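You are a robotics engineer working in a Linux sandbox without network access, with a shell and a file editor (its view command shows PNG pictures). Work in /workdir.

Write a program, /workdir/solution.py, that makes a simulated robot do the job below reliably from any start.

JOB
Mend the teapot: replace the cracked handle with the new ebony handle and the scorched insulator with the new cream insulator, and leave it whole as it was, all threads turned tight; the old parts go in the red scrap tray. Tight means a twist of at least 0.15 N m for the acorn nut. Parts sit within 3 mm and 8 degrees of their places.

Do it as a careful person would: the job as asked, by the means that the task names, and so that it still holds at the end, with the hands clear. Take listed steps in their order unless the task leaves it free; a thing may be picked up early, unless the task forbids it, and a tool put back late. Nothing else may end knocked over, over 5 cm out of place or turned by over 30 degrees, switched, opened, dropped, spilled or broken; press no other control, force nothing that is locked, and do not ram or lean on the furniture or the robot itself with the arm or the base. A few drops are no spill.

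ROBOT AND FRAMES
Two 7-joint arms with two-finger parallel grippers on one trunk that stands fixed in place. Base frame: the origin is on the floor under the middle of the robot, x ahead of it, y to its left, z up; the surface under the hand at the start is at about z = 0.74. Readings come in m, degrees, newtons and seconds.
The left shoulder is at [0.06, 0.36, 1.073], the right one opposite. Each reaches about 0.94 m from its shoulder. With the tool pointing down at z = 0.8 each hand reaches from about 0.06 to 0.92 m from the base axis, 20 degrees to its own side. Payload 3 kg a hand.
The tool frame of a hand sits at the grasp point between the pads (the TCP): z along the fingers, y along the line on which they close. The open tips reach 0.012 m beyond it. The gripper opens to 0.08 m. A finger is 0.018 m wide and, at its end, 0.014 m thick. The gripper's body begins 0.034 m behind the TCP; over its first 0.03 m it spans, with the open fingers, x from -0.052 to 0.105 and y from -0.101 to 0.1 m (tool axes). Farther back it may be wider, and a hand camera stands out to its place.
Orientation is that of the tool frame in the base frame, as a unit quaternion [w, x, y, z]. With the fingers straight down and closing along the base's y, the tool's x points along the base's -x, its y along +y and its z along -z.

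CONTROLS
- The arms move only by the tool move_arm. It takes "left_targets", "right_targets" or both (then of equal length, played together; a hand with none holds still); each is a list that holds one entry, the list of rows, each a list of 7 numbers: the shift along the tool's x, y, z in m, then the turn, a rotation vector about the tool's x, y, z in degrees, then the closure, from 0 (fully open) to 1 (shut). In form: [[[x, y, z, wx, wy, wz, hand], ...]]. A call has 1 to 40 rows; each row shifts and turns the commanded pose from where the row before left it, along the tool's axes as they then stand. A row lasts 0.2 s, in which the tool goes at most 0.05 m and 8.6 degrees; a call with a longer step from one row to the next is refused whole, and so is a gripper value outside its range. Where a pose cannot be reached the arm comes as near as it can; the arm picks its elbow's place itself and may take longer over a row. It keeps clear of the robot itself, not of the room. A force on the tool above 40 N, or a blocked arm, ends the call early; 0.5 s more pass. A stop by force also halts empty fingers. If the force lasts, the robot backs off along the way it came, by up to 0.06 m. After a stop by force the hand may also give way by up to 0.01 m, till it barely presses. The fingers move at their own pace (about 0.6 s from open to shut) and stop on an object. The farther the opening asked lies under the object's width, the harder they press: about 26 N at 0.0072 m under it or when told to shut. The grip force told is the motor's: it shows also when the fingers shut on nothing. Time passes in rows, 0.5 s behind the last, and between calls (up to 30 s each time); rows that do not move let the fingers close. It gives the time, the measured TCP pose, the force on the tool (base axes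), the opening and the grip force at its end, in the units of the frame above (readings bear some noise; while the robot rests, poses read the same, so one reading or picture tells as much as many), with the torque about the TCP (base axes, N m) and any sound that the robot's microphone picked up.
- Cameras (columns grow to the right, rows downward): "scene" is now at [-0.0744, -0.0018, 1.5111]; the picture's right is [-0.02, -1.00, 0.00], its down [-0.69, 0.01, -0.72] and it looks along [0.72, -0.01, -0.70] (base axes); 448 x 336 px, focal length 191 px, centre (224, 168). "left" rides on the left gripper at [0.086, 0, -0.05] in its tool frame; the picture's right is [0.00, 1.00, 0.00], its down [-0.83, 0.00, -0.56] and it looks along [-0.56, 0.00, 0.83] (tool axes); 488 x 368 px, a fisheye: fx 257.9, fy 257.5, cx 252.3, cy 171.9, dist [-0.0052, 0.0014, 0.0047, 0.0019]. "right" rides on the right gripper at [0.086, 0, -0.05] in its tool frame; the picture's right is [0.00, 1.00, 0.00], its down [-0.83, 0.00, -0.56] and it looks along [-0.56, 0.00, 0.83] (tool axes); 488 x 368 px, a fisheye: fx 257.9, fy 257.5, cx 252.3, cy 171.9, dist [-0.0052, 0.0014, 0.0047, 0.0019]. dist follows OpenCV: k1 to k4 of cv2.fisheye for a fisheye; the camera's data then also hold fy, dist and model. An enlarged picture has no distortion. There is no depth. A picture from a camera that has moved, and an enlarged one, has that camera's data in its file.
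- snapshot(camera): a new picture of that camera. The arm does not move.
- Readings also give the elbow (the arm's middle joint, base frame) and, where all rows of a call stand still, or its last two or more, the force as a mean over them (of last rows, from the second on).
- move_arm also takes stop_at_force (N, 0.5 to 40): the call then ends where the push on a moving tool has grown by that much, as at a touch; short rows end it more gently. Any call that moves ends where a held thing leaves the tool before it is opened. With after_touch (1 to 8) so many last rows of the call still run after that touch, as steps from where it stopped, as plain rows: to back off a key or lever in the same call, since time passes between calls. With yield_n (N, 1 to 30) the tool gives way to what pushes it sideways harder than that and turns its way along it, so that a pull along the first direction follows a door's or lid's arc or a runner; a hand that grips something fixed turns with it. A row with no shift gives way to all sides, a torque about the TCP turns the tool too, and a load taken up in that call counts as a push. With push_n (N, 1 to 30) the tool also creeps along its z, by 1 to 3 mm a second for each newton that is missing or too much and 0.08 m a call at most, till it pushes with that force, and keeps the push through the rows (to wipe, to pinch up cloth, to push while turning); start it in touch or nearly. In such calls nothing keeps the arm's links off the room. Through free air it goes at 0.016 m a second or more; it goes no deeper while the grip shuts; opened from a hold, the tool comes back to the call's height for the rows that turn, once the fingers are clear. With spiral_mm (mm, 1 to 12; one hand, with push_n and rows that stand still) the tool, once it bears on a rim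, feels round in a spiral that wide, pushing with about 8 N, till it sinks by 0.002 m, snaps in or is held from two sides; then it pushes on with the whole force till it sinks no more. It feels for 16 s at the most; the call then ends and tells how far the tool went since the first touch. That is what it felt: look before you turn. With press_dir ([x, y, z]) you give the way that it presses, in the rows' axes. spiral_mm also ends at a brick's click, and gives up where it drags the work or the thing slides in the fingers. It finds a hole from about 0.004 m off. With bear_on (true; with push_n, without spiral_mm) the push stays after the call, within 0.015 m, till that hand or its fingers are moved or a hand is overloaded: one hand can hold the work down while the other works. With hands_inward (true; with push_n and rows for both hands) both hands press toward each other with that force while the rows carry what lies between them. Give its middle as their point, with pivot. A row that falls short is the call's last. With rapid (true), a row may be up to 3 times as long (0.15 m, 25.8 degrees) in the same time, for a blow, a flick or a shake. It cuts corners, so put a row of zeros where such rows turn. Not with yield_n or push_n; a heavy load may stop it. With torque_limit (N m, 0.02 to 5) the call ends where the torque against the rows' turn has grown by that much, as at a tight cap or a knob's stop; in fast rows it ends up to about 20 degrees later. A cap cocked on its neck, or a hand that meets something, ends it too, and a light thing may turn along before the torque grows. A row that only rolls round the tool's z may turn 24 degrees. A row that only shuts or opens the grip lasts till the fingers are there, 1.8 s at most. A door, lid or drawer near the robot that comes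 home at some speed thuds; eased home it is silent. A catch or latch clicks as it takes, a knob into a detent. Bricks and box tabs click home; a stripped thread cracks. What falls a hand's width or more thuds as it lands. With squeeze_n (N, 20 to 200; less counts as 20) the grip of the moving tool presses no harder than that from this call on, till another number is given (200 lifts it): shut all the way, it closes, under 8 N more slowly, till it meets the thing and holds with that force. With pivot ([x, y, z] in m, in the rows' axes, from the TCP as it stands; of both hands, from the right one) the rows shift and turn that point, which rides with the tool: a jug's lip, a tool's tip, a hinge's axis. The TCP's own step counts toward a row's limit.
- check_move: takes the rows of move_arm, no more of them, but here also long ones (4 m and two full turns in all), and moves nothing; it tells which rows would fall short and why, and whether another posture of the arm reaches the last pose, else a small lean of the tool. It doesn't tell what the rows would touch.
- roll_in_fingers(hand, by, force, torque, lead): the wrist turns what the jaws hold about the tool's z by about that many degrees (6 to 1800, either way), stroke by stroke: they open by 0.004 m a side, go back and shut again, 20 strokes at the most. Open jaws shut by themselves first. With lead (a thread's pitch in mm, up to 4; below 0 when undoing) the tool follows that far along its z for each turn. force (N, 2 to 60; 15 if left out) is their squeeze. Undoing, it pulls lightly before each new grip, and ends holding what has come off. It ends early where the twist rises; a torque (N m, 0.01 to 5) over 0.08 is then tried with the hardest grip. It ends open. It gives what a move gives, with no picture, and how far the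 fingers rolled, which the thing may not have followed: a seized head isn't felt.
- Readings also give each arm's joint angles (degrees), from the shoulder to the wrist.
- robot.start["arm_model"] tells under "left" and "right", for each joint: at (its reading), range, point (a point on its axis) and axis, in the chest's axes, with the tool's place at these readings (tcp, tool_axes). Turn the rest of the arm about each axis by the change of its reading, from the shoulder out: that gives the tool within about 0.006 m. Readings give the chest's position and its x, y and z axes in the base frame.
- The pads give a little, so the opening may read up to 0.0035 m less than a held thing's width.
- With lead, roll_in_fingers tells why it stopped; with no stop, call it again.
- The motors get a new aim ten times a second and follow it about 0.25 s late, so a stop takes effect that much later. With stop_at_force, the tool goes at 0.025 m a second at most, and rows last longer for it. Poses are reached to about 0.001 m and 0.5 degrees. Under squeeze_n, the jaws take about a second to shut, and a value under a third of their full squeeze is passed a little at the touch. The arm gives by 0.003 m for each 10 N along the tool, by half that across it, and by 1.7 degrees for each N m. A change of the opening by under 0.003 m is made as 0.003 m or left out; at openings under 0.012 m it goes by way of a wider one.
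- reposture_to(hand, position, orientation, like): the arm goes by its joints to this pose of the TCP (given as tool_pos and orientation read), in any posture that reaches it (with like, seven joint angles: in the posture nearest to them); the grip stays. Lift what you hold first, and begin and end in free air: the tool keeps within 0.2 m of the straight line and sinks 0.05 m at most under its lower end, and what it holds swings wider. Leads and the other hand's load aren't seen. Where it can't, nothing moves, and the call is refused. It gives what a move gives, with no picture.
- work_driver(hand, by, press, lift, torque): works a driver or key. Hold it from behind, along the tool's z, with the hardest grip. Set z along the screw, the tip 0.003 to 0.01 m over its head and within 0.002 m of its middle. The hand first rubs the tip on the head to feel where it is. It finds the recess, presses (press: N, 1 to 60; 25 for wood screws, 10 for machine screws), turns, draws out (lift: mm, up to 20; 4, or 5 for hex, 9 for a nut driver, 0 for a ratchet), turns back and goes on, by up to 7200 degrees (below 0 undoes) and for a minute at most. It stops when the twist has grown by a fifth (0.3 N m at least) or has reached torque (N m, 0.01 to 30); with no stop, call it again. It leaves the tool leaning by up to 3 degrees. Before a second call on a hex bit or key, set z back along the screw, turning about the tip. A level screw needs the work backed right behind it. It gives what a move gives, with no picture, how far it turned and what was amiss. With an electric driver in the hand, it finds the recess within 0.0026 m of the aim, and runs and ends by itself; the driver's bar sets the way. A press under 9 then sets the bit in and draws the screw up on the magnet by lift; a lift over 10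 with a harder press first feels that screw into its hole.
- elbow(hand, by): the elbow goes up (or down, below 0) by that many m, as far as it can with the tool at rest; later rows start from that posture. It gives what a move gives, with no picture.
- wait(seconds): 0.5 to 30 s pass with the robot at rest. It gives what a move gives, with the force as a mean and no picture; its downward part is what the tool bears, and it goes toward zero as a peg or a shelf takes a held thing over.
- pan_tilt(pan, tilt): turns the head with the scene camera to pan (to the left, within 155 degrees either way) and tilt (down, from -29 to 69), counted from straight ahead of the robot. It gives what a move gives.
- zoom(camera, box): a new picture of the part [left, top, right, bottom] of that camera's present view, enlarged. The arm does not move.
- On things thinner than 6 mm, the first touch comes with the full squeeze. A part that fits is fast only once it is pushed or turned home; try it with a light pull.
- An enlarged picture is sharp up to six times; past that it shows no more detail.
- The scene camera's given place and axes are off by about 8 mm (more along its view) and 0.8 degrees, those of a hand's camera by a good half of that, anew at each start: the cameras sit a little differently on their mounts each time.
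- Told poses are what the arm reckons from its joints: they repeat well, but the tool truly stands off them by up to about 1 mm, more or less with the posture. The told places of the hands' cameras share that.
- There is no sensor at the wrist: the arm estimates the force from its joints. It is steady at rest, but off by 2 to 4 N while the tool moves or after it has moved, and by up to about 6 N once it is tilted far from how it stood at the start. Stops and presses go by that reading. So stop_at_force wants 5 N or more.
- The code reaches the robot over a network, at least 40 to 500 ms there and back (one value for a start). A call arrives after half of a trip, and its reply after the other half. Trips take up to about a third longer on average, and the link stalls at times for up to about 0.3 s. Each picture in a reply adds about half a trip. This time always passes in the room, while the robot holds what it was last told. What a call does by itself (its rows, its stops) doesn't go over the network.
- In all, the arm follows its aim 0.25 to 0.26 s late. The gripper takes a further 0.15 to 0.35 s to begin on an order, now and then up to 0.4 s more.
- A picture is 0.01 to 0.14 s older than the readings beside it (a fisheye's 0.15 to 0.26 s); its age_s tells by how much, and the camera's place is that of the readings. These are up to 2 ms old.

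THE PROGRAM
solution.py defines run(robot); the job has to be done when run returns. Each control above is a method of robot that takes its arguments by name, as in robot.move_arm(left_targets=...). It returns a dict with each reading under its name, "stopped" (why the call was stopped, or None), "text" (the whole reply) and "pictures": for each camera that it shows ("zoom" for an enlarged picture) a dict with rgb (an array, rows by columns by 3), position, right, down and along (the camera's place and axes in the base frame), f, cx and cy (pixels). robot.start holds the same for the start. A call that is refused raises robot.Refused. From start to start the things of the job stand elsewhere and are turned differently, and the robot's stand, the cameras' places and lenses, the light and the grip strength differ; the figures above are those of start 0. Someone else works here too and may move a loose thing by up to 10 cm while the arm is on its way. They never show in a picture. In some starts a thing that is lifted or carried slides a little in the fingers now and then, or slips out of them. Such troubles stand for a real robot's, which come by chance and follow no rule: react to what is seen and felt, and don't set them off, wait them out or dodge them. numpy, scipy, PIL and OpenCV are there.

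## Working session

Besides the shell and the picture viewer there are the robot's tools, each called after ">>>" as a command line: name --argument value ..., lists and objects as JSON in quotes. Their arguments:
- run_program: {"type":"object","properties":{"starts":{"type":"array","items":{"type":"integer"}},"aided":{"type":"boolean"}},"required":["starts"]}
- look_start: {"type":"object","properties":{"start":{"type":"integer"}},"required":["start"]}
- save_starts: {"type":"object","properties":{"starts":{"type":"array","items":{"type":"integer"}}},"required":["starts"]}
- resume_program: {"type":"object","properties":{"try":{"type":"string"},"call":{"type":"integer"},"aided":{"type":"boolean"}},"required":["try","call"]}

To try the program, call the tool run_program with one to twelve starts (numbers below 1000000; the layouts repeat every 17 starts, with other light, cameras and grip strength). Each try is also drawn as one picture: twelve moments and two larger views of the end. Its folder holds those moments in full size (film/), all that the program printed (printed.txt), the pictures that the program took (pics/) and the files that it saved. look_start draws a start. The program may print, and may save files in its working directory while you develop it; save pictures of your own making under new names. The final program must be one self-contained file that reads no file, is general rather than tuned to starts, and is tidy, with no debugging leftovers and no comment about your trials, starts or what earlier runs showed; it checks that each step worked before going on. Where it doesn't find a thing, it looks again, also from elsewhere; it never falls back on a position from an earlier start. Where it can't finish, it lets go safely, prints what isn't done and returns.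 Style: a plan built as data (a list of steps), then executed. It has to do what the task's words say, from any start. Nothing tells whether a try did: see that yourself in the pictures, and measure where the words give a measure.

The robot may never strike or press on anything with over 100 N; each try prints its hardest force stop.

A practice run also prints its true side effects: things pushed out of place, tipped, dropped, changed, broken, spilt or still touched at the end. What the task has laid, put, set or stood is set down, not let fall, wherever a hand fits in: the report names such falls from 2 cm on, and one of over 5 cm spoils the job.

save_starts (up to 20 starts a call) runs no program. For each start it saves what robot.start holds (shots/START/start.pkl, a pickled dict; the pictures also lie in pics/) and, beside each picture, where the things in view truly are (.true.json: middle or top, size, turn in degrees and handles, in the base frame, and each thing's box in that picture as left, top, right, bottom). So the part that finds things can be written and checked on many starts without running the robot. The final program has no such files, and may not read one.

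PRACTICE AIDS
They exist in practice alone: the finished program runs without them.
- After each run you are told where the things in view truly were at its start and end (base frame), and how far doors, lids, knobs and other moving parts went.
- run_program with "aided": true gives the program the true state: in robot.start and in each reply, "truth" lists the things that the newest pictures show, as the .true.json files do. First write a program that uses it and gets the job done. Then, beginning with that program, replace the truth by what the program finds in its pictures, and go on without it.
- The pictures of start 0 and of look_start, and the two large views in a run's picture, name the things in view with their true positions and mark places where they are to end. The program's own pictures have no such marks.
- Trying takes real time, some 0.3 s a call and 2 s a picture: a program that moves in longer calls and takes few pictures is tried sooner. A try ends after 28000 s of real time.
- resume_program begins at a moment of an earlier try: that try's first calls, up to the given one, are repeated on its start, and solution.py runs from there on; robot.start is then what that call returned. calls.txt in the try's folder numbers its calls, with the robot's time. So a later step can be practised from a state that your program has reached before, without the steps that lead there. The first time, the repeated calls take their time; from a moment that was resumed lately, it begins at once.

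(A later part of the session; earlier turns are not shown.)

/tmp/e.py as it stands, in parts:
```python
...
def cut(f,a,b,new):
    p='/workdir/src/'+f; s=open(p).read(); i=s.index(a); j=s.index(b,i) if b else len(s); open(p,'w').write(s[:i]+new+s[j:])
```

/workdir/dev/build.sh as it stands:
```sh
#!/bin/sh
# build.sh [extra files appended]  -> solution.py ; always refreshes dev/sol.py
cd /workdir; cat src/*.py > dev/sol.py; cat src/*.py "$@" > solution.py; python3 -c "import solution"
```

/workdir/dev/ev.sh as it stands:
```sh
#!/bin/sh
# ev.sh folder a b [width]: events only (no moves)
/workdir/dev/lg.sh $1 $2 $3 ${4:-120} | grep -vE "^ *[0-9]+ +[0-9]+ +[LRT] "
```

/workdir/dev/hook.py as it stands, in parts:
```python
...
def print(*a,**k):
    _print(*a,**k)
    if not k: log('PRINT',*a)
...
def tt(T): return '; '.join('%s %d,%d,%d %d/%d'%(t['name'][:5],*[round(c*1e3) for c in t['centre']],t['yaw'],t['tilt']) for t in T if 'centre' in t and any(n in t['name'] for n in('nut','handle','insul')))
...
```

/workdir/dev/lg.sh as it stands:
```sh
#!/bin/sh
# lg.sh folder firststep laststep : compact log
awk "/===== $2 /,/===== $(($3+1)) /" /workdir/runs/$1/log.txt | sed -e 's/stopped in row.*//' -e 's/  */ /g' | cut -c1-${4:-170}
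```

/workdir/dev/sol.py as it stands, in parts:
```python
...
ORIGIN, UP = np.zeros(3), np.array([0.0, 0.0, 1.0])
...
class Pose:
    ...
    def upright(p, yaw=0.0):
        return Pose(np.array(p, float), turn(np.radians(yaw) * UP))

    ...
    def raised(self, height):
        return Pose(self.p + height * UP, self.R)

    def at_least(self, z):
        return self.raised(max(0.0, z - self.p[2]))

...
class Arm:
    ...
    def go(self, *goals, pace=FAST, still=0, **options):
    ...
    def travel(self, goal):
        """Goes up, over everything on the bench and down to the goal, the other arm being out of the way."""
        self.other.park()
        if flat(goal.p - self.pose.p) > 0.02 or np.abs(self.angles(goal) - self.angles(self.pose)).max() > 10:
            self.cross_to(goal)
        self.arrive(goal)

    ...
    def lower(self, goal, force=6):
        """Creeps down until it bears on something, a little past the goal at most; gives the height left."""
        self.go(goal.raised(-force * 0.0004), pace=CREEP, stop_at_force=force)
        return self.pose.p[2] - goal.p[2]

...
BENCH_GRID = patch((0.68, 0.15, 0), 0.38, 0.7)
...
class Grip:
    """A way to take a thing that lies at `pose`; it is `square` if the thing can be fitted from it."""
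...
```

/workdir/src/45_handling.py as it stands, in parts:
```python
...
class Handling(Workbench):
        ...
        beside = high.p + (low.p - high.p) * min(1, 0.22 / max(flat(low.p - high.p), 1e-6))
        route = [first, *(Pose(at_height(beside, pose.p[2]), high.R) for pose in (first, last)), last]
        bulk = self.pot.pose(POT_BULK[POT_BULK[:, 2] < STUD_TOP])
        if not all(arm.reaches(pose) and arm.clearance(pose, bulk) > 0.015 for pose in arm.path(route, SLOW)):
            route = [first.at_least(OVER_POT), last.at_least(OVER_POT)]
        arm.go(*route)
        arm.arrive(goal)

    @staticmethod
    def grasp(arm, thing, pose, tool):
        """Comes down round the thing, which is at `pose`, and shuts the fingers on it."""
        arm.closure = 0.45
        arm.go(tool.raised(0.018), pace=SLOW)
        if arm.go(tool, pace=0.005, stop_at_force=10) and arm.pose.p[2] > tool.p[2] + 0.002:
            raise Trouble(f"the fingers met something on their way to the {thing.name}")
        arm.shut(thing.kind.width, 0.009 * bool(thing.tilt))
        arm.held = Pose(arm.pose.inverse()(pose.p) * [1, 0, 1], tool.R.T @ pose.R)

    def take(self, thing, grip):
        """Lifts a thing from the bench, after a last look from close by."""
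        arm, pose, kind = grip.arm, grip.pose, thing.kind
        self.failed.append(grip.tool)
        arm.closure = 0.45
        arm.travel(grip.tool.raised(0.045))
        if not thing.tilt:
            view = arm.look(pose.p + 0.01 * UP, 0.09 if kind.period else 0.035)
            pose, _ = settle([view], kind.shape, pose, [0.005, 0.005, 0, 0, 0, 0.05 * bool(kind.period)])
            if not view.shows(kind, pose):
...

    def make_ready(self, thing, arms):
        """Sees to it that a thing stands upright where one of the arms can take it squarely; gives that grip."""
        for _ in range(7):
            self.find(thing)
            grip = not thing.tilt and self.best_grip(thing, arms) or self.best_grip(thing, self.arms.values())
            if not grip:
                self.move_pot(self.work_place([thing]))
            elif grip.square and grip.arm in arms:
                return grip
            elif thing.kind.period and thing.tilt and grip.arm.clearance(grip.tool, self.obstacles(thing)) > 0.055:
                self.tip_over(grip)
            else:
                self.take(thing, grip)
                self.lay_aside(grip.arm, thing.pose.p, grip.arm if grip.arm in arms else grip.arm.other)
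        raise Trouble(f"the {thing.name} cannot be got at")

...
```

```bash
cd /workdir; cat dev/x_tip.py; dev/ev.sh 027_start3 20 30 | cut -c1-200 | head -70
```

```text
def experiment(job):
    robot=job.robot
    def truth(arm,p):
        robot.snapshot(camera=arm.side); T=[t for t in G['truth'] if 'centre' in t and .73<t['centre'][2]<.8 and any(n in t['name'] for n in('nut','handle','insul'))]
        return sorted(T,key=lambda t:flat(np.array(t['centre'])-p))[:1]
    def tip(name):
        th=job.things[name]; g=job.make_ready(th,job.arms.values()); arm=g.arm; p=th.pose.p; obs=job.obstacles(th)
        if th.kind.period:
            for k in range(6):
                job.pick(th,[arm]); at=job.free_place(arm,job.pot.pose.p+[0,.24*arm.sign,0],arm).p; s=1 if k%2 else -1
                arm.travel(Pose.tool(at_height(at,BENCH+.08+.002*k),arm.outward(at))); arm.play([[0,0,0,(6+.2*k)*s,0,0]]*10); arm.open(.05); robot.wait(seconds=1); arm.play([[0,0,0,-(6+.2*k)*s,0,0]]*10); arm.go(arm.pose.at_least(CRUISE))
                th.pose,th.fallen=Pose.upright(at_height(at,BENCH)),True; T=truth(arm,at); print('TIPPED',tt(T))
                if T and 60<T[0]['tilt']<120: break
        else:
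            A,B=(next((T for d in (-90,90,-60,60,-120,-30,30,0,-150,-180) for T in [Pose.tool(p+.0175*UP,arm.outward(p)+d*arm.sign,l)] if arm.reaches(T) and arm.clearance(T,obs)>.015),None) for l in (24,-46))
            if not(A and B): return print('no room to tip',name)
            job.take(th,Grip(0,arm,Pose.upright(p,arm.angles(A)[0]),A,False)); job.carry(arm,B.raised(.015)); arm.lower(B.raised(-.003)); arm.open(.04); arm.go(arm.pose.at_least(CRUISE),Pose.tool(at_height(p,CRUISE),arm.outward(p)))
            th.fallen=True; print('TIPPED',tt(truth(arm,p)))
        t=G['t']; ok=attempt(job,'ready',Job.make_ready,th,[arm]); print('  ->',ok,tt(truth(arm,th.pose.p)),'%ds'%(G['t']-t))
    for i,step in enumerate(PLAN):
        log('=====',i,step[0])
        if not attempt(job,*step): return print('FAILED',i)
        if i==8:
            for n,name in enumerate(('ebony handle','new insulator','ebony handle')):
                log('=====',20+n,name)
                try: tip(name)
                except (Trouble,robot.Refused) as e: print('setup',e); job.back_off()
            if UNTIL<20: return
 52 103 ===== 20 ebony handle
 55 108 SPOT ebony handle [19] [560.1 417.5 740. ] yaw 162.9
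 55 108 BEST_GRIP left awk 3 [-17. 0.] sq True
 57 110 SPOT ebony handle [20] [560.2 417.8 740. ] yaw 162.9
 57 110 BEST_GRIP left awk 3 [-17. 0.] sq True
 60 116 FIT take [21] [560. 416.9 740. ] yaw -17.2 q0.93
 72 140 PRINT TIPPED ebony 527,519,751 -166/90
 75 143 SPOT ebony handle [22] [527.5 519.8 740. ] yaw 14.3
 87 163 INSPECT True ebony handle [23, 24, 25, 26] [527.1 518.8 740. ] yaw 14.2 tilt 90
 87 163 BEST_GRIP left awk 223 [14. 0.] sq False
 95 183 SPOT ebony handle [27] [532.8 499.2 740. ] yaw 14.6
107 202 INSPECT True ebony handle [28, 29, 30, 31] [532.2 498.6 740. ] yaw 14.5 tilt 90
107 202 BEST_GRIP left awk 222 [15. 0.] sq False
115 222 SPOT ebony handle [32] [537.8 478.6 740. ] yaw 14.6
127 242 INSPECT True ebony handle [33, 34, 35, 36] [537.4 478.1 740. ] yaw 14.6 tilt 90
127 242 BEST_GRIP left awk 222 [15. 0.] sq False
135 262 SPOT ebony handle [37] [542.9 458.4 740. ] yaw 14.4
147 281 INSPECT True ebony handle [38, 39, 40, 41] [542.7 458. 740. ] yaw 14.4 tilt 90
147 281 BEST_GRIP left awk 223 [14. 0.] sq False
161 314 SPOT ebony handle [42] [559.3 449.3 740. ] yaw 100.7
173 334 INSPECT True ebony handle [43, 44, 45, 46] [560.1 448.7 740. ] yaw 100.3 tilt 90
173 334 BEST_GRIP left awk 224 [-80. 0.] sq False
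181 354 SPOT ebony handle [47] [579.7 453.2 740. ] yaw 100.7
193 373 INSPECT True ebony handle [48, 49, 50, 51] [580. 452.4 740. ] yaw 100.5 tilt 90
193 373 BEST_GRIP left awk 224 [-80. 0.] sq False
201 393 SPOT ebony handle [52] [600.6 457.6 740. ] yaw 100.8
213 413 INSPECT True ebony handle [53, 54, 55, 56] [600.1 456.7 740. ] yaw 100.9 tilt 90
213 413 BEST_GRIP left awk 224 [-79. 0.] sq False
218 427 PRINT ready: the ebony handle cannot be got at
218 427 TROUBLE
224 436 SPOT ebony handle [57] [620.8 461.4 740. ] yaw 101.4
236 455 INSPECT True ebony handle [58, 59, 60, 61] [620.2 460.3 740. ] yaw 101.3 tilt 90
236 455 BEST_GRIP left awk 224 [-79. 0.] sq False
244 475 SPOT ebony handle [62] [599.3 457.3 740. ] yaw 101.5
256 495 INSPECT True ebony handle [63, 64, 65, 66] [598.9 456.8 740. ] yaw 101.4 tilt 90
256 495 BEST_GRIP left awk 224 [-79. 0.] sq False
264 514 SPOT ebony handle [67] [618.9 461.1 740. ] yaw 101.8
276 534 INSPECT True ebony handle [68, 69, 70, 71] [619.1 460.5 740. ] yaw 101.8 tilt 90
276 534 BEST_GRIP left awk 224 [-78. 0.] sq False
284 554 SPOT ebony handle [72] [598.1 456.6 740. ] yaw 102.3
296 574 INSPECT True ebony handle [73, 74, 75, 76] [598. 456. 740.] yaw 102.3 tilt 90
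296 574 BEST_GRIP left awk 224 [-78. 0.] sq False
304 594 SPOT ebony handle [77] [619. 461.1 740. ] yaw 102.3
316 613 INSPECT True ebony handle [78, 79, 80, 81] [618.8 460.4 740. ] yaw 102.3 tilt 90
316 613 BEST_GRIP left awk 224 [-78. 0.] sq False
324 633 SPOT ebony handle [82] [598. 455.6 740. ] yaw 102.6
336 653 INSPECT True ebony handle [83, 84, 85, 86] [598.2 455.1 740. ] yaw 102.6 tilt 90
336 653 BEST_GRIP left awk 224 [-77. 0.] sq False
344 673 SPOT ebony handle [87] [617.2 460. 740. ] yaw 102.8
356 692 INSPECT True ebony handle [88, 89, 90, 91] [617.3 459.3 740. ] yaw 102.7 tilt 90
356 692 BEST_GRIP left awk 224 [-77. 0.] sq False
361 707 PRINT ready: the ebony handle cannot be got at
362 707 PRINT -> False ebony 597,455,751 102/90 566s
362 707 ===== 21 new insulator
365 712 SPOT new insulator [92] [678.4 218.8 740. ] yaw 0.0
365 712 BEST_GRIP left awk 4 [-33. 0.] sq True
365 712 PRINT no room to tip new insulator
365 712 ===== 22 ebony handle
368 716 SPOT ebony handle [93] [596.3 454.9 740. ] yaw 102.7
380 735 INSPECT True ebony handle [94, 95, 96, 97] [596. 454.4 740. ] yaw 102.7 tilt 90
380 735 BEST_GRIP left awk 224 [-77. 0.] sq False
388 755 SPOT ebony handle [98] [617.4 459.4 740. ] yaw 103.1
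400 775 INSPECT True ebony handle [99, 100, 101, 102] [617.1 458.8 740. ] yaw 103.1 tilt 90
400 775 BEST_GRIP left awk 224 [-77. 0.] sq False
408 794 SPOT ebony handle [103] [596.2 454.5 740. ] yaw 103.2
420 815 INSPECT True ebony handle [104, 105, 106, 107] [596.1 453.9 740. ] yaw 103.2 tilt 90
420 815 BEST_GRIP left awk 224 [-77. 0.] sq False
428 835 SPOT ebony handle [108] [616.7 458.6 740. ] yaw 103.5
440 855 INSPECT True ebony handle [109, 110, 111, 112] [616.3 457.8 740. ] yaw 103.5 tilt 90
440 855 BEST_GRIP left awk 224 [-77. 0.] sq False
```

```bash
cd /workdir; cat dev/hook.py dev/mk.py; ls runs/027_start3 | grep -v -e fit -e spot | head -30; sed -n 68,76p runs/027_start3/calls.txt | cut -c1-200
```

```text
# ================= dev hook
import pickle,time,base64,traceback,sys
np.set_printoptions(suppress=True,linewidth=200,precision=4)
STATE=None; UNTIL=99; MAXTRY=4
LOG=open('log.txt','w'); G={'n':0,'t':0,'v':0,'truth':[]}
def log(*a): print('%3d %5.0f'%(G['n'],G['t']),*a,file=LOG,flush=True)
class Proxy:
    def __init__(s,r): s._r=r; s.start=r.start; s.Refused=r.Refused
    def __getattr__(s,k):
        def f(**kw):
            G['n']+=1; d=getattr(s._r,k)(**kw); G['t']=d.get('t',G['t']); G['d']=d
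            if d.get('pictures'): G['pic']=list(d['pictures'].values())[0]; G['truth']=d.get('truth') or []
            if k=='reposture_to': log('REPOSTURE',kw['hand'],d[kw['hand']+'_joint angles'])
            if k=='move_arm':
                a='left' if 'left_targets' in kw else 'right'; w,x,y,z=d[a+'_orientation']; R=Rotation.from_quat([x,y,z,w]).as_matrix()
                who=[f.name for f in traceback.extract_stack()[-6:-2] if f.name not in('attempt','run','wrapped')]
                skip=('tool_pos','orientation','ft_force','_torque','opening','gripper_force','joint angles','elbow','chest','head pan','t: ','mean force')
                log(' ',a[0].upper(),'/'.join(who[-2:]),(np.array(d[a+'_tool_pos'])*1e3).round(1),'y%.0f'%wrap(bearing(R[:,1])-90),'o%.1f'%(d[a+'_opening']*1e3),'F',np.array(d[a+'_ft_force']),'Tz',d[a+'_torque'][2],'q%d,%d,%d,%d,%d,%d,%d'%tuple(d[a+'_joint angles']),'e%.2f'%d[a+'_elbow'][2],*(['STOP',d['stopped']] if d['stopped'] else []),*[l[:160] for l in d['text'].split('\n') if l and not d['stopped'] and not any(k in l[:24] for k in skip) and any(k in l for k in('sound','heard','short','slid'))])
            return d
        return f
_vi=View.__init__
def vi(s,picture,*a,**k):
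    _vi(s,picture,*a,**k); s.rgb=picture['rgb']; G['v']+=1; s.id=G['v']; G.get('last',[]).append(s); s.truth=G['truth']; s.pic={k:v for k,v in picture.items() if k!='rgb'}
View.__init__=vi
def pp(P): return '%s yaw %.1f'%((P.p*1e3).round(1),P.yaw)
def pk(S): return [(p.points,p.faces,p.tone,p.trust) for p in S]
_refine=refine
def refine(views,shape,pose,spread,*a,**k):
    P,q=_refine(views,shape,pose,spread,*a,**k); who=[f.name for f in traceback.extract_stack()[:-1] if f.name not in('settle','<listcomp>','<genexpr>','<lambda>')][-1]
    if who not in('spot','best_lie','nut_lie') and not(who=='calibrate' and len(views)==1):
        log('FIT',who,[v.id for v in views],pp(P),'q%.2f'%q)
        pickle.dump(dict(who=who,shape=pk(shape),pose=(P.p,P.R),prior=G.get('prior'),q=q,views=[dict(png=cv2.imencode('.png',v.rgb)[1],pic=v.pic,told=(v.told.p,v.told.R),err=(v.mount.error.p,v.mount.error.R),blockers=pk(v.blockers),truth=v.truth) for v in views]),open('fit%03d.pkl'%views[-1].id,'wb'))
        T=['%s %d,%d,%d %d/%d'%(t['name'][:5],*[round(c*1e3) for c in t['centre']],t['yaw'],t['tilt']) for t in views[-1].truth if 'centre' in t and any(n in t['name'] for n in('nut','handle','insul')) and flat(np.array(t['centre'])-P.p)<.08]
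        if T: log('   T','; '.join(T))
    return P,q
_settle=settle
def settle(views,shape,pose,*a,**k):
    G['prior']=(pose.p,pose.R); return _settle(views,shape,pose,*a,**k)
_spot=Job.spot
def jspot(s,thing,views,*a):
    r=_spot(s,thing,views,*a); log('SPOT',thing.name,[v.id for v in views],r and pp(thing.pose))
    pickle.dump(dict(who=thing.name,views=[dict(png=cv2.imencode('.png',v.rgb)[1],pic=v.pic,told=(v.told.p,v.told.R),err=(v.mount.error.p,v.mount.error.R),blockers=pk(v.blockers),truth=v.truth) for v in views]),open('spot%03d.pkl'%views[-1].id,'wb'))
    return r
Job.spot=jspot
_insp=Job.inspect
def jinsp(s,thing):
    G['last']=[]; r=_insp(s,thing); V=G.pop('last'); log('INSPECT',r,thing.name,[v.id for v in V],pp(thing.pose),'tilt',thing.tilt); log('   T',tt(G['truth']))
    pickle.dump(dict(who=thing.name,views=[vd(v) for v in V]),open('insp%03d.pkl'%V[-1].id,'wb')); return r
Job.inspect=jinsp
def vd(v): return dict(png=cv2.imencode('.png',v.rgb)[1],pic=v.pic,told=(v.told.p,v.told.R),err=(v.mount.error.p,v.mount.error.R),blockers=pk(v.blockers),truth=v.truth)
def told(name,fmt):
    old=getattr(Job,name)
    def wrapped(s,*a,**k):
        r=old(s,*a,**k); log(name.upper(),fmt(r)); return r
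    setattr(Job,name,wrapped)
told('gap_under',lambda r:r and round(r*1e3,1)); told('comes_free',str); told('work_place',pp)
told('best_grip',lambda g:g and '%s awk %.0f %s sq %s'%(g.arm.side,g.awkwardness,g.arm.angles(g.tool).round(),g.square))
_print=print
def print(*a,**k):
    _print(*a,**k)
    if not k: log('PRINT',*a)
def enc(v):
    if isinstance(v,Pose): return ('P',v.p,v.R)
    if isinstance(v,Mount): return ('M',enc(v.error),v.doubt)
    if isinstance(v,Thing): return ('T',v.name)
    if isinstance(v,dict): return {k:enc(x) for k,x in v.items() if k not in('robot','other','arms','things','portraits','panorama','rgb','kind')}
    return v
def dec(v,job):
    if isinstance(v,tuple) and isinstance(v[0],str): return Pose(*v[1:]) if v[0]=='P' else Mount(dec(v[1],job),v[2]) if v[0]=='M' else job.things[v[1]]
    if isinstance(v,dict): return {k:dec(x,job) for k,x in v.items()}
    return v
def run(robot):
    global ATTEMPTS
    ATTEMPTS=MAXTRY; t0=time.time(); robot=Proxy(robot); first=0
    if STATE:
        import zlib; S=pickle.loads(zlib.decompress(base64.b64decode(STATE))); now=robot.wait(seconds=.5)
        robot.start=dict(now,pictures={k:dict(a['lens'],rgb=np.zeros((368,488,3))) for k,a in S['arms'].items()})
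    job=Job(robot)
    if STATE:
        first=S['next']; job.__dict__.update(dec(S['job'],job))
        for k,a in S['arms'].items(): a.pop('lens'); job.arms[k].__dict__.update(dec(a,job)); job.arms[k].note(now)
        for k,a in S['things'].items(): job.things[k].__dict__.update(dec(a,job))
    if 'experiment' in globals(): return experiment(job)
    for i,step in list(enumerate(PLAN))[first:UNTIL]:
        log('=====',i,step[0]); ok=attempt(job,*step)
        if not ok: print('FAILED',i,step[0]); break
        pickle.dump(dict(next=i+1,call=G['n'],job=enc(job.__dict__),arms={k:enc(a.__dict__) for k,a in job.arms.items()},things={k:enc(a.__dict__) for k,a in job.things.items()}),open('state%02d.pkl'%(i+1),'wb'))
    print('wall %.0f cpu %.0f'%(time.time()-t0,time.process_time()))
_bo=Job.back_off
def bo(s):
    log('TROUBLE')
    for c in('left','right'):
        s.robot.snapshot(camera=c); cv2.imwrite('trouble%03d.jpg'%G['n'],G['pic']['rgb'][...,::-1]); log('   T',tt(G['truth']))
    _bo(s)
def tt(T): return '; '.join('%s %d,%d,%d %d/%d'%(t['name'][:5],*[round(c*1e3) for c in t['centre']],t['yaw'],t['tilt']) for t in T if 'centre' in t and any(n in t['name'] for n in('nut','handle','insul')))
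Job.back_off=bo
#!/usr/bin/env python3
# mk.py [until=N] [tries=N] [state=runs/x/stateNN.pkl] [extra=file]
import sys,subprocess,pickle,base64,zlib
a=dict(x.split('=') for x in sys.argv[1:]); t='\nUNTIL=%s; MAXTRY=%s\n'%(a.get('until',99),a.get('tries','ATTEMPTS'))
if 'state' in a:
    raw=open(a['state'],'rb').read(); t+='STATE=%r\n'%base64.b64encode(zlib.compress(raw)); print('call',pickle.loads(raw)['call'])
if 'extra' in a: t+=open(a['extra']).read()
open('/tmp/tail.py','w').write(t); subprocess.run('dev/build.sh dev/hook.py /tmp/tail.py; rm -f log.txt',shell=True,cwd='/workdir')
calls.txt
film
film.png
insp026.pkl
insp031.pkl
insp036.pkl
insp041.pkl
insp046.pkl
insp051.pkl
insp056.pkl
insp061.pkl
insp066.pkl
insp071.pkl
insp076.pkl
insp081.pkl
insp086.pkl
insp091.pkl
insp097.pkl
insp102.pkl
insp107.pkl
insp112.pkl
insp117.pkl
insp122.pkl
insp127.pkl
log.txt
pics
printed.txt
solution.py
trouble219.jpg
trouble220.jpg
68 133.0 s move_arm
69 134.6 s wait
70 138.0 s move_arm
71 140.2 s move_arm
72 140.4 s snapshot
73 141.9 s move_arm
74 143.1 s move_arm
75 143.3 s zoom
76 146.9 s move_arm
```

```bash
cd /workdir
PYTHONPATH=dev python3 - <<'E'
from e import *
cut('src/45_handling.py','    @staticmethod\n    def tip_over','    def make_ready','''    @staticmethod
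    def tip_over(grip):
        """Rolls a handle from its narrow side on to its face, one fingertip bearing on its edge and drawing it along."""
        arm, tool = grip.arm, grip.tool
        way = tool.R[:, 1] * np.sign(tool.R[:, 1] @ (BENCH_GRID.mean((0, 1)) - tool.p))
        arm.closure = 0.45
        arm.travel(Pose(tool.p - 0.018 * way + 0.03 * UP, tool.R))
        arm.lower(arm.pose.raised(-0.012))
        arm.go(*(Pose(arm.pose.p + ahead * way + rise * UP, tool.R) for ahead, rise in ((0.015, -0.003), (0.03, 0), (0.03, 0.02))),
               pace=0.004)

''')
E
cat dev/e.py
cat > dev/x_roll.py <<'E'

def experiment(job):
    robot=job.robot; arm=job.arms['left']; th=job.things['ebony handle']
    P=Pose.upright((.5271,.5188,.74),14.2)
    arm.other.rest=arm.other.pose
    job.tip_over(Grip(0,arm,P,Pose.tool(P.p+.0145*UP,14.2),False))
    arm.go(arm.pose.at_least(.9)); robot.snapshot(camera='left'); print(tt(G['truth']))
E
python3 dev/mk.py state=runs/023_start12/state09.pkl extra=dev/x_roll.py
```

```text
import re
def sub(f,a,b,n=1):
    p='/workdir/src/'+f; s=open(p).read(); assert s.count(a)>=1 and (n==0 or s.count(a)==n),(f,a,s.count(a)); open(p,'w').write(s.replace(a,b))
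def cut(f,a,b,new):
    p='/workdir/src/'+f; s=open(p).read(); i=s.index(a); j=s.index(b,i) if b else len(s); open(p,'w').write(s[:i]+new+s[j:])
call 36Traceback (most recent call last):
  File "<stdin>", line 2, in <module>
  File "/workdir/dev/e.py", line 5, in cut
    p='/workdir/src/'+f; s=open(p).read(); i=s.index(a); j=s.index(b,i) if b else len(s); open(p,'w').write(s[:i]+new+s[j:])
                           ~~~~^^^
FileNotFoundError: [Errno 2] No such file or directory: '/workdir/src/src/45_handling.py'
```

>>> resume_program --try "027_start3" --call 87 --aided true

```text
start 3: the program ran to its end; ended at 182 s after 8 calls; force stops 0; side effects: none; picture: runs/028_start3/film.png
truly, at the start (base frame, m): silver teapot middle [0.533, 0.243, 0.822], turned -115.0 degrees; cream insulator middle [0.678, 0.219, 0.745], turned -81.0 degrees; cream insulator middle [0.504, 0.18, 0.873], turned -115.0 degrees; ebony handle middle [0.56, 0.417, 0.748], turned 163.0 degrees; acorn nut middle [0.541, 0.26, 0.906], turned -115.0 degrees; acorn nut middle [0.504, 0.18, 0.906], turned -115.0 degrees; cracked handle middle [0.522, 0.22, 0.887], turned -115.0 degrees; scorched insulator middle [0.541, 0.26, 0.873], turned -115.0 degrees; pot scrap top [0.65, -0.14, 0.744], turned -93.0 degrees; red scrap tray middle [0.65, -0.14, 0.752], turned -93.0 degrees
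truly, at the end (base frame, m): silver teapot middle [0.516, 0.202, 0.822], turned -90.0 degrees; cream insulator middle [0.678, 0.219, 0.745], turned -81.0 degrees; cream insulator middle [0.517, 0.133, 0.873], turned -89.0 degrees; ebony handle middle [0.532, 0.499, 0.751], turned -166.0 degrees; acorn nut middle [0.516, 0.221, 0.906], turned -90.0 degrees; acorn nut middle [0.517, 0.133, 0.906], turned -90.0 degrees; cracked handle middle [0.516, 0.177, 0.887], turned -90.0 degrees; pot scrap top [0.65, -0.14, 0.744], turned -93.0 degrees; candle cup middle [0.575, 0.73, 0.758], turned -90.0 degrees; drip pan middle [0.485, 0.72, 0.745], turned -90.0 degrees; gilt nozzle middle [0.66, 0.73, 0.751], turned -90.0 degrees; candle cup middle [0.575, 0.805, 0.758], turned -90.0 degrees; red candle middle [0.745, 0.75, 0.785], turned -90.0 degrees; drip pan middle [0.485, 0.81, 0.745], turned -90.0 degrees; gilt nozzle middle [0.66, 0.805, 0.751], turned -90.0 degrees; red candle middle [0.745, 0.805, 0.785], turned -90.0 degrees
cream 678,219,745 -81/0; ebony 532,499,751 -166/90; acorn 516,221,906 -90/0; acorn 517,133,906 -90/0; crack 516,177,887 -90/0
```

```bash
cd /workdir
PYTHONPATH=dev python3 - <<'E'
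from e import *
cut('45_handling.py','    @staticmethod\n    def tip_over','    def make_ready','''    @staticmethod
    def tip_over(grip):
        """Rolls a handle from its narrow side on to its face, one fingertip bearing on its edge and drawing it along."""
        arm, tool = grip.arm, grip.tool
        way = tool.R[:, 1] * np.sign(tool.R[:, 1] @ (BENCH_GRID.mean((0, 1)) - tool.p))
        arm.closure = 0.45
        arm.travel(Pose(tool.p - 0.018 * way + 0.03 * UP, tool.R))
        arm.lower(arm.pose.raised(-0.012))
        arm.go(*(Pose(arm.pose.p + ahead * way + rise * UP, tool.R) for ahead, rise in ((0.015, -0.003), (0.03, 0), (0.03, 0.02))),
               pace=0.004)

''')
E
python3 dev/mk.py state=runs/023_start12/state09.pkl extra=dev/x_roll.py; grep -c "drawing it along" solution.py
```

```text
call 36
1
```

>>> resume_program --try "027_start3" --call 87 --aided true

```text
start 3: the program ran to its end; ended at 182 s after 7 calls; force stops 0; side effects: none; picture: runs/029_start3/film.png
truly, at the start (base frame, m): silver teapot middle [0.533, 0.243, 0.822], turned -115.0 degrees; cream insulator middle [0.678, 0.219, 0.745], turned -81.0 degrees; cream insulator middle [0.504, 0.18, 0.873], turned -115.0 degrees; ebony handle middle [0.56, 0.417, 0.748], turned 163.0 degrees; acorn nut middle [0.541, 0.26, 0.906], turned -115.0 degrees; acorn nut middle [0.504, 0.18, 0.906], turned -115.0 degrees; cracked handle middle [0.522, 0.22, 0.887], turned -115.0 degrees; scorched insulator middle [0.541, 0.26, 0.873], turned -115.0 degrees; pot scrap top [0.65, -0.14, 0.744], turned -93.0 degrees; red scrap tray middle [0.65, -0.14, 0.752], turned -93.0 degrees
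truly, at the end (base frame, m): silver teapot middle [0.516, 0.202, 0.822], turned -90.0 degrees; cream insulator middle [0.678, 0.219, 0.745], turned -81.0 degrees; cream insulator middle [0.517, 0.133, 0.873], turned -89.0 degrees; ebony handle middle [0.527, 0.519, 0.751], turned -166.0 degrees; acorn nut middle [0.516, 0.221, 0.906], turned -90.0 degrees; acorn nut middle [0.517, 0.133, 0.906], turned -90.0 degrees; cracked handle middle [0.516, 0.177, 0.887], turned -90.0 degrees; pot scrap top [0.65, -0.14, 0.744], turned -93.0 degrees; drip pan middle [0.485, 0.72, 0.745], turned -90.0 degrees; candle cup middle [0.575, 0.73, 0.758], turned -90.0 degrees; gilt nozzle middle [0.66, 0.73, 0.751], turned -90.0 degrees; candle cup middle [0.575, 0.805, 0.758], turned -90.0 degrees; drip pan middle [0.485, 0.81, 0.745], turned -90.0 degrees; red candle middle [0.745, 0.75, 0.785], turned -90.0 degrees; gilt nozzle middle [0.66, 0.805, 0.751], turned -90.0 degrees; red candle middle [0.745, 0.805, 0.785], turned -90.0 degrees
cream 678,219,745 -81/0; cream 517,133,873 -89/0; ebony 527,519,751 -166/90; acorn 516,221,906 -90/0; acorn 517,133,906 -90/0; crack 516,177,887 -90/0
```

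```bash
cd /workdir; cut -c1-220 runs/029_start3/log.txt
```

```text
  2   170   L cross_to/go [522.4 537.1 990.3] y15 o44.4 F [-1.3 -0.4 -0.9] Tz 0.0 q-32,-3,11,135,0,47,-6 e1.39
  3   175   L arrive/go [523.  535.6 784.9] y14 o44.4 F [-1.9 -0.7  1.1] Tz 0.02 q-29,24,6,136,-8,19,0 e1.33
  4   177   L lower/go [523.  535.7 774.7] y14 o44.4 F [-1.7 -0.2  0.3] Tz 0.1 q-28,25,6,136,-9,17,0 e1.32 STOP stopped in row 8 (left hand): the force on the tool changed by as much as was asked; the commanded pose now 
  5   181   L tip_over/go [530.5 506.  793.7] y14 o44.4 F [-0.7 -0.3 -1.6] Tz 0.02 q-25,22,7,137,-8,20,2 e1.33
  6   182   L experiment/go [529.9 505.8 900.2] y14 o44.4 F [-1.3 -0.7 -1.8] Tz 0.02 q-27,6,10,138,-2,34,-1 e1.38
  7   182 PRINT cream 678,219,745 -81/0; cream 517,133,873 -89/0; ebony 527,519,751 -166/90; acorn 516,221,906 -90/0; acorn 517,133,906 -90/0; crack 516,177,887 -90/0
```

```bash
cd /workdir
PYTHONPATH=dev python3 - <<'E'
from e import *
cut('45_handling.py','        arm.go(*(Pose(arm.pose.p + ahead','    def make_ready','''        stroke = np.array([(0, -2.5), (1, -2.5), (15, -5), (30, 0), (30, 20)]) / 1000
        arm.go(*(Pose(arm.pose.p + ahead * way + rise * UP, tool.R) for ahead, rise in stroke), pace=0.004)

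''')
E
python3 dev/mk.py state=runs/023_start12/state09.pkl extra=dev/x_roll.py; grep -c "stroke = np" solution.py
```

```text
call 36
1
```

>>> resume_program --try "027_start3" --call 87 --aided true

```text
start 3: the program ran to its end; ended at 183 s after 7 calls; force stops 0; side effects: none; picture: runs/030_start3/film.png
truly, at the start (base frame, m): silver teapot middle [0.533, 0.243, 0.822], turned -115.0 degrees; cream insulator middle [0.678, 0.219, 0.745], turned -81.0 degrees; cream insulator middle [0.504, 0.18, 0.873], turned -115.0 degrees; ebony handle middle [0.56, 0.417, 0.748], turned 163.0 degrees; acorn nut middle [0.541, 0.26, 0.906], turned -115.0 degrees; acorn nut middle [0.504, 0.18, 0.906], turned -115.0 degrees; cracked handle middle [0.522, 0.22, 0.887], turned -115.0 degrees; scorched insulator middle [0.541, 0.26, 0.873], turned -115.0 degrees; pot scrap top [0.65, -0.14, 0.744], turned -93.0 degrees; red scrap tray middle [0.65, -0.14, 0.752], turned -93.0 degrees
truly, at the end (base frame, m): silver teapot middle [0.516, 0.202, 0.822], turned -90.0 degrees; cream insulator middle [0.678, 0.219, 0.745], turned -81.0 degrees; cream insulator middle [0.517, 0.133, 0.873], turned -89.0 degrees; ebony handle middle [0.53, 0.51, 0.748], turned -167.0 degrees; acorn nut middle [0.516, 0.221, 0.906], turned -90.0 degrees; acorn nut middle [0.517, 0.133, 0.906], turned -90.0 degrees; cracked handle middle [0.516, 0.177, 0.887], turned -90.0 degrees; pot scrap top [0.65, -0.14, 0.744], turned -93.0 degrees; drip pan middle [0.485, 0.72, 0.745], turned -90.0 degrees; candle cup middle [0.575, 0.73, 0.758], turned -90.0 degrees; gilt nozzle middle [0.66, 0.73, 0.751], turned -90.0 degrees; candle cup middle [0.575, 0.805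, 0.758], turned -90.0 degrees; drip pan middle [0.485, 0.81, 0.745], turned -90.0 degrees; red candle middle [0.745, 0.75, 0.785], turned -90.0 degrees; gilt nozzle middle [0.66, 0.805, 0.751], turned -90.0 degrees; red candle middle [0.745, 0.805, 0.785], turned -90.0 degrees
cream 678,219,745 -81/0; cream 517,133,873 -89/0; ebony 530,510,748 -167/180; acorn 516,221,906 -90/0; acorn 517,133,906 -90/0; crack 516,177,887 -90/0
```

```bash
cd /workdir; cp -r src /tmp/src_v4; dev/build.sh; timeout 550 python3 dev/dry.py 3 13 2>&1 | tail -8; python3 dev/mk.py
```

```text
3 home 522,220/65 W516,163/90(2s) F520,529 F480,-50 Gl4 Gl3 Gl2 Gr3 back 0 t774
     {(13, 'travel/cross_to', 'clear'): (2, [516.0, 208.0, 930.0])}
13 home 512,46/126 W480,55/90(3s) F580,249 F420,-110 Gl3 Gl2 Gl3 Gr2 back 0 t774
     {(13, 'travel/cross_to', 'clear'): (2, [480.0, 100.0, 930.0])}
```

>>> run_program --starts '[47,39,40,45,48,49,37,38]' --aided true

```text
start 47: the program ran to its end; ended at 932 s after 530 calls; force stops 0; side effects: none; picture: runs/031_start47/film.png
truly, at the start (base frame, m): silver teapot middle [0.497, 0.067, 0.822], turned -54.0 degrees; cream insulator middle [0.645, 0.093, 0.745], turned 41.0 degrees; cream insulator middle [0.538, 0.011, 0.873], turned -54.0 degrees; ebony handle middle [0.449, 0.303, 0.748], turned 7.0 degrees; acorn nut middle [0.486, 0.082, 0.906], turned -54.0 degrees; acorn nut middle [0.538, 0.011, 0.906], turned -54.0 degrees; cracked handle middle [0.512, 0.046, 0.887], turned -54.0 degrees; scorched insulator middle [0.486, 0.082, 0.873], turned -54.0 degrees; pot scrap top [0.6, -0.24, 0.744], turned -93.0 degrees; red scrap tray middle [0.6, -0.24, 0.752], turned -93.0 degrees; teapot leaflet middle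 [0.856, 0.177, 0.873], turned -93.0 degrees
truly, at the end (base frame, m): silver teapot middle [0.498, 0.068, 0.822], turned -54.0 degrees; cream insulator middle [0.487, 0.083, 0.873], turned 78.0 degrees; cream insulator middle [0.539, 0.011, 0.873], turned -76.0 degrees; ebony handle middle [0.513, 0.048, 0.887], turned -54.0 degrees; acorn nut middle [0.487, 0.083, 0.906], turned 70.0 degrees; acorn nut middle [0.539, 0.012, 0.906], turned 170.0 degrees; cracked handle middle [0.614, -0.241, 0.752], turned -93.0 degrees; scorched insulator middle [0.571, -0.27, 0.749], turned -92.0 degrees; pot scrap top [0.6, -0.24, 0.744], turned -93.0 degrees; drip pan middle [0.435, 0.62, 0.745], turned -90.0 degrees; candle cup middle [0.525, 0.63, 0.758], turned -90.0 degrees; drip pan middle [0.435, 0.71, 0.745], turned -90.0 degrees; candle cup middle [0.525, 0.705, 0.758], turned -90.0 degrees; gilt nozzle middle [0.61, 0.63, 0.751], turned -90.0 degrees; gilt nozzle middle [0.61, 0.705, 0.751], turned -90.0 degrees; red candle middle [0.695, 0.65, 0.785], turned -90.0 degrees
fit the new insulator: the new insulator is no longer where it was seen
The left nut holds against 0.30 N m.
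The right nut holds against 0.51 N m.
wall 1887 cpu 26

start 39: the program ran to its end; ended at 1038 s after 512 calls; force stops 0; side effects: none; picture: runs/031_start39/film.png
truly, at the start (base frame, m): silver teapot middle [0.718, 0.114, 0.822], turned -113.0 degrees; cream insulator middle [0.56, 0.162, 0.745], turned 17.0 degrees; cream insulator middle [0.691, 0.05, 0.873], turned -113.0 degrees; ebony handle middle [0.494, 0.363, 0.748], turned -150.0 degrees; acorn nut middle [0.725, 0.131, 0.906], turned -113.0 degrees; acorn nut middle [0.691, 0.05, 0.906], turned -113.0 degrees; cracked handle middle [0.708, 0.09, 0.887], turned -113.0 degrees; scorched insulator middle [0.725, 0.131, 0.873], turned -113.0 degrees; pot scrap top [0.65, -0.14, 0.744], turned -93.0 degrees; red scrap tray middle [0.65, -0.14, 0.752], turned -93.0 degrees
truly, at the end (base frame, m): silver teapot middle [0.718, 0.114, 0.822], turned -114.0 degrees; cream insulator middle [0.726, 0.132, 0.873], turned 16.0 degrees; cream insulator middle [0.69, 0.051, 0.873], turned -114.0 degrees; ebony handle middle [0.707, 0.092, 0.887], turned 67.0 degrees; acorn nut middle [0.725, 0.131, 0.906], turned 156.0 degrees; acorn nut middle [0.689, 0.051, 0.906], turned 99.0 degrees; cracked handle middle [0.663, -0.138, 0.752], turned -93.0 degrees; scorched insulator middle [0.623, -0.169, 0.749], turned -95.0 degrees; pot scrap top [0.65, -0.14, 0.744], turned -93.0 degrees; drip pan middle [0.485, 0.72, 0.745], turned -90.0 degrees; drip pan middle [0.485, 0.81, 0.745], turned -90.0 degrees
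fit the ebony handle: the ebony handle is no longer where it was seen
The left nut holds against 0.54 N m.
The right nut holds against 0.60 N m.
wall 2082 cpu 23

start 40: the program ran to its end; ended at 933 s after 533 calls; force stops 0; side effects: none; picture: runs/031_start40/film.png
truly, at the start (base frame, m): silver teapot middle [0.647, -0.043, 0.822], turned -31.0 degrees; cream insulator middle [0.52, 0.225, 0.745], turned -100.0 degrees; cream insulator middle [0.706, -0.078, 0.873], turned -31.0 degrees; ebony handle middle [0.664, 0.186, 0.748], turned 1.0 degrees; acorn nut middle [0.631, -0.033, 0.906], turned -31.0 degrees; acorn nut middle [0.706, -0.078, 0.906], turned -31.0 degrees; cracked handle middle [0.668, -0.056, 0.887], turned -31.0 degrees; scorched insulator middle [0.631, -0.033, 0.873], turned -31.0 degrees; pot scrap top [0.65, -0.29, 0.744], turned -93.0 degrees; red scrap tray middle [0.65, -0.29, 0.752], turned -93.0 degrees
truly, at the end (base frame, m): silver teapot middle [0.646, -0.043, 0.822], turned -32.0 degrees; cream insulator middle [0.63, -0.033, 0.873], turned -25.0 degrees; cream insulator middle [0.704, -0.079, 0.873], turned -33.0 degrees; ebony handle middle [0.668, -0.057, 0.887], turned -31.0 degrees; acorn nut middle [0.63, -0.033, 0.906], turned -85.0 degrees; acorn nut middle [0.704, -0.079, 0.906], turned -175.0 degrees; cracked handle middle [0.665, -0.291, 0.752], turned -93.0 degrees; scorched insulator middle [0.622, -0.318, 0.749], turned -92.0 degrees; pot scrap top [0.65, -0.29, 0.744], turned -93.0 degrees; drip pan middle [0.485, 0.57, 0.745], turned -90.0 degrees; drip pan middle [0.485, 0.66, 0.745], turned -90.0 degrees; candle cup middle [0.575, 0.58, 0.758], turned -90.0 degrees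; candle cup middle [0.575, 0.655, 0.758], turned -90.0 degrees; gilt nozzle middle [0.66, 0.58, 0.751], turned -90.0 degrees; gilt nozzle middle [0.66, 0.655, 0.751], turned -90.0 degrees
The left nut holds against 0.42 N m.
turn the right nut on tight: the right nut has left the fingers
The right nut holds against 0.48 N m.
wall 1962 cpu 25

start 45: the program ran to its end; ended at 967 s after 549 calls; force stops 0; side effects: none; picture: runs/031_start45/film.png
truly, at the start (base frame, m): silver teapot middle [0.619, 0.041, 0.822], turned -140.0 degrees; cream insulator middle [0.702, 0.304, 0.745], turned -20.0 degrees; cream insulator middle [0.566, -0.003, 0.873], turned -140.0 degrees; ebony handle middle [0.771, 0.219, 0.748], turned 87.0 degrees; acorn nut middle [0.634, 0.053, 0.906], turned -140.0 degrees; acorn nut middle [0.566, -0.003, 0.906], turned -140.0 degrees; cracked handle middle [0.6, 0.025, 0.887], turned -140.0 degrees; pot scrap top [0.7, -0.24, 0.744], turned -93.0 degrees; red scrap tray middle [0.7, -0.24, 0.752], turned -93.0 degrees
truly, at the end (base frame, m): silver teapot middle [0.619, 0.042, 0.822], turned -140.0 degrees; cream insulator middle [0.634, 0.053, 0.873], turned -62.0 degrees; cream insulator middle [0.565, -0.003, 0.873], turned -139.0 degrees; ebony handle middle [0.6, 0.026, 0.887], turned 40.0 degrees; acorn nut middle [0.634, 0.054, 0.906], turned -166.0 degrees; acorn nut middle [0.566, -0.003, 0.906], turned 73.0 degrees; cracked handle middle [0.718, -0.243, 0.752], turned -93.0 degrees; scorched insulator middle [0.673, -0.269, 0.749], turned -92.0 degrees; pot scrap top [0.7, -0.24, 0.744], turned -93.0 degrees; drip pan middle [0.535, 0.62, 0.745], turned -90.0 degrees; drip pan middle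 [0.535, 0.71, 0.745], turned -90.0 degrees; candle cup middle [0.625, 0.63, 0.758], turned -90.0 degrees; candle cup middle [0.625, 0.705, 0.758], turned -90.0 degrees
turn the left nut on tight: the left arm was stopped: stopped in row 13 (right hand): the held thing left the tool; the commanded pose is now the measured one
turn the left nut on tight: the teapot is not where it was
The left nut holds against 0.40 N m.
The right nut holds against 0.32 N m.
wall 2090 cpu 26

start 48: the program ran to its end; ended at 923 s after 500 calls; force stops 0; side effects: none; picture: runs/031_start48/film.png
truly, at the start (base frame, m): silver teapot middle [0.626, 0.177, 0.822], turned -87.0 degrees; cream insulator middle [0.463, 0.368, 0.745], turned 50.0 degrees; cream insulator middle [0.629, 0.107, 0.873], turned -87.0 degrees; ebony handle middle [0.639, 0.308, 0.748], turned 177.0 degrees; acorn nut middle [0.625, 0.195, 0.906], turned -87.0 degrees; acorn nut middle [0.629, 0.107, 0.906], turned -87.0 degrees; cracked handle middle [0.627, 0.151, 0.887], turned -87.0 degrees; scorched insulator middle [0.625, 0.195, 0.873], turned -87.0 degrees; pot scrap top [0.6, -0.14, 0.744], turned -93.0 degrees; red scrap tray middle [0.6, -0.14, 0.752], turned -93.0 degrees
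truly, at the end (base frame, m): silver teapot middle [0.626, 0.176, 0.822], turned -87.0 degrees; cream insulator middle [0.625, 0.195, 0.873], turned 53.0 degrees; cream insulator middle [0.63, 0.107, 0.873], turned -87.0 degrees; ebony handle middle [0.627, 0.152, 0.887], turned 93.0 degrees; acorn nut middle [0.625, 0.195, 0.906], turned -166.0 degrees; acorn nut middle [0.629, 0.107, 0.906], turned 105.0 degrees; cracked handle middle [0.613, -0.141, 0.752], turned -93.0 degrees; scorched insulator middle [0.573, -0.169, 0.749], turned -93.0 degrees; pot scrap top [0.6, -0.14, 0.744], turned -93.0 degrees; drip pan middle [0.435, 0.72, 0.745], turned -90.0 degrees; candle cup middle [0.525, 0.73, 0.758], turned -90.0 degrees; gilt nozzle middle [0.61, 0.73, 0.751], turned -90.0 degrees; drip pan middle [0.435, 0.81, 0.745], turned -90.0 degrees; candle cup middle [0.525, 0.805, 0.758], turned -90.0 degrees
The left nut holds against 0.37 N m.
The right nut holds against 0.61 N m.
wall 1960 cpu 23

start 49: the program ran to its end; ended at 902 s after 496 calls; force stops 0; side effects: none; picture: runs/031_start49/film.png
truly, at the start (base frame, m): silver teapot middle [0.705, 0.152, 0.822], turned -121.0 degrees; cream insulator middle [0.81, -0.028, 0.745], turned -143.0 degrees; cream insulator middle [0.67, 0.092, 0.873], turned -121.0 degrees; ebony handle middle [0.854, 0.375, 0.748], turned 177.0 degrees; acorn nut middle [0.715, 0.168, 0.906], turned -121.0 degrees; acorn nut middle [0.67, 0.092, 0.906], turned -121.0 degrees; cracked handle middle [0.692, 0.13, 0.887], turned -121.0 degrees; pot scrap top [0.8, -0.24, 0.744], turned -93.0 degrees; red scrap tray middle [0.8, -0.24, 0.752], turned -93.0 degrees
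truly, at the end (base frame, m): silver teapot middle [0.706, 0.15, 0.822], turned -123.0 degrees; cream insulator middle [0.716, 0.166, 0.873], turned 145.0 degrees; cream insulator middle [0.669, 0.092, 0.873], turned -125.0 degrees; ebony handle middle [0.692, 0.13, 0.887], turned 58.0 degrees; acorn nut middle [0.716, 0.166, 0.906], turned 137.0 degrees; acorn nut middle [0.668, 0.092, 0.906], turned 83.0 degrees; cracked handle middle [0.815, -0.241, 0.752], turned -93.0 degrees; scorched insulator middle [0.772, -0.27, 0.749], turned -92.0 degrees; pot scrap top [0.8, -0.24, 0.744], turned -93.0 degrees; drip pan middle [0.635, 0.62, 0.745], turned -90.0 degrees
The left nut holds against 0.29 N m.
The right nut holds against 0.33 N m.
wall 1860 cpu 22

start 37: the program ran to its end; ended at 1305 s after 643 calls; force stops 0; side effects: pot nut0 on the floor; picture: runs/031_start37/film.png
truly, at the start (base frame, m): silver teapot middle [0.533, 0.243, 0.822], turned -115.0 degrees; cream insulator middle [0.678, 0.219, 0.745], turned -81.0 degrees; cream insulator middle [0.504, 0.18, 0.873], turned -115.0 degrees; ebony handle middle [0.56, 0.417, 0.748], turned 163.0 degrees; acorn nut middle [0.541, 0.26, 0.906], turned -115.0 degrees; acorn nut middle [0.504, 0.18, 0.906], turned -115.0 degrees; cracked handle middle [0.522, 0.22, 0.887], turned -115.0 degrees; scorched insulator middle [0.541, 0.26, 0.873], turned -115.0 degrees; pot scrap top [0.65, -0.14, 0.744], turned -93.0 degrees; red scrap tray middle [0.65, -0.14, 0.752], turned -93.0 degrees
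truly, at the end (base frame, m): silver teapot middle [0.512, 0.221, 0.822], turned -86.0 degrees; cream insulator middle [0.678, 0.219, 0.745], turned -81.0 degrees; cream insulator middle [0.516, 0.152, 0.873], turned -86.0 degrees; ebony handle middle [0.56, 0.417, 0.748], turned 163.0 degrees; acorn nut middle [0.516, 0.152, 0.906], turned -86.0 degrees; cracked handle middle [0.513, 0.196, 0.887], turned -86.0 degrees; scorched insulator middle [0.51, 0.24, 0.873], turned -86.0 degrees; pot scrap top [0.65, -0.14, 0.744], turned -93.0 degrees; red scrap tray middle [0.65, -0.14, 0.752], turned -93.0 degrees; drip pan middle [0.485, 0.72, 0.745], turned -90.0 degrees; candle cup middle [0.575, 0.73, 0.758], turned -90.0 degrees; drip pan middle [0.485, 0.81, 0.745], turned -90.0 degrees
take off the left nut: the left nut has left the fingers
take off the left nut: the teapot is not where it was
take off the left nut: the left nut is not to be seen
take off the left nut: the left nut is not to be seen
take off the left nut: the left nut is not to be seen
take off the left nut: the left nut is not to be seen
take off the left nut: the left nut is not to be seen
FAILED 9 take off the left nut
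wall 1508 cpu 31

start 38: the program ran to its end; ended at 1077 s after 516 calls; force stops 0; side effects: none; picture: runs/031_start38/film.png
truly, at the start (base frame, m): silver teapot middle [0.731, 0.005, 0.822], turned -143.0 degrees; cream insulator middle [0.883, 0.093, 0.745], turned 171.0 degrees; cream insulator middle [0.676, -0.037, 0.873], turned -143.0 degrees; ebony handle middle [0.727, 0.354, 0.748], turned 108.0 degrees; acorn nut middle [0.746, 0.016, 0.906], turned -143.0 degrees; acorn nut middle [0.676, -0.037, 0.906], turned -143.0 degrees; cracked handle middle [0.711, -0.011, 0.887], turned -143.0 degrees; scorched insulator middle [0.746, 0.016, 0.873], turned -143.0 degrees; pot scrap top [0.8, -0.24, 0.744], turned -93.0 degrees; red scrap tray middle [0.8, -0.24, 0.752], turned -93.0 degrees
truly, at the end (base frame, m): silver teapot middle [0.732, 0.005, 0.822], turned -143.0 degrees; cream insulator middle [0.746, 0.015, 0.873], turned 176.0 degrees; cream insulator middle [0.676, -0.037, 0.873], turned -143.0 degrees; ebony handle middle [0.711, -0.011, 0.887], turned 37.0 degrees; acorn nut middle [0.746, 0.016, 0.906], turned 146.0 degrees; acorn nut middle [0.676, -0.037, 0.906], turned 71.0 degrees; cracked handle middle [0.814, -0.241, 0.752], turned -93.0 degrees; scorched insulator middle [0.775, -0.271, 0.749], turned -93.0 degrees; pot scrap top [0.8, -0.24, 0.744], turned -93.0 degrees; drip pan middle [0.635, 0.62, 0.745], turned -90.0 degrees
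The left nut holds against 0.48 N m.
The right nut holds against 0.47 N m.
wall 2181 cpu 22
```

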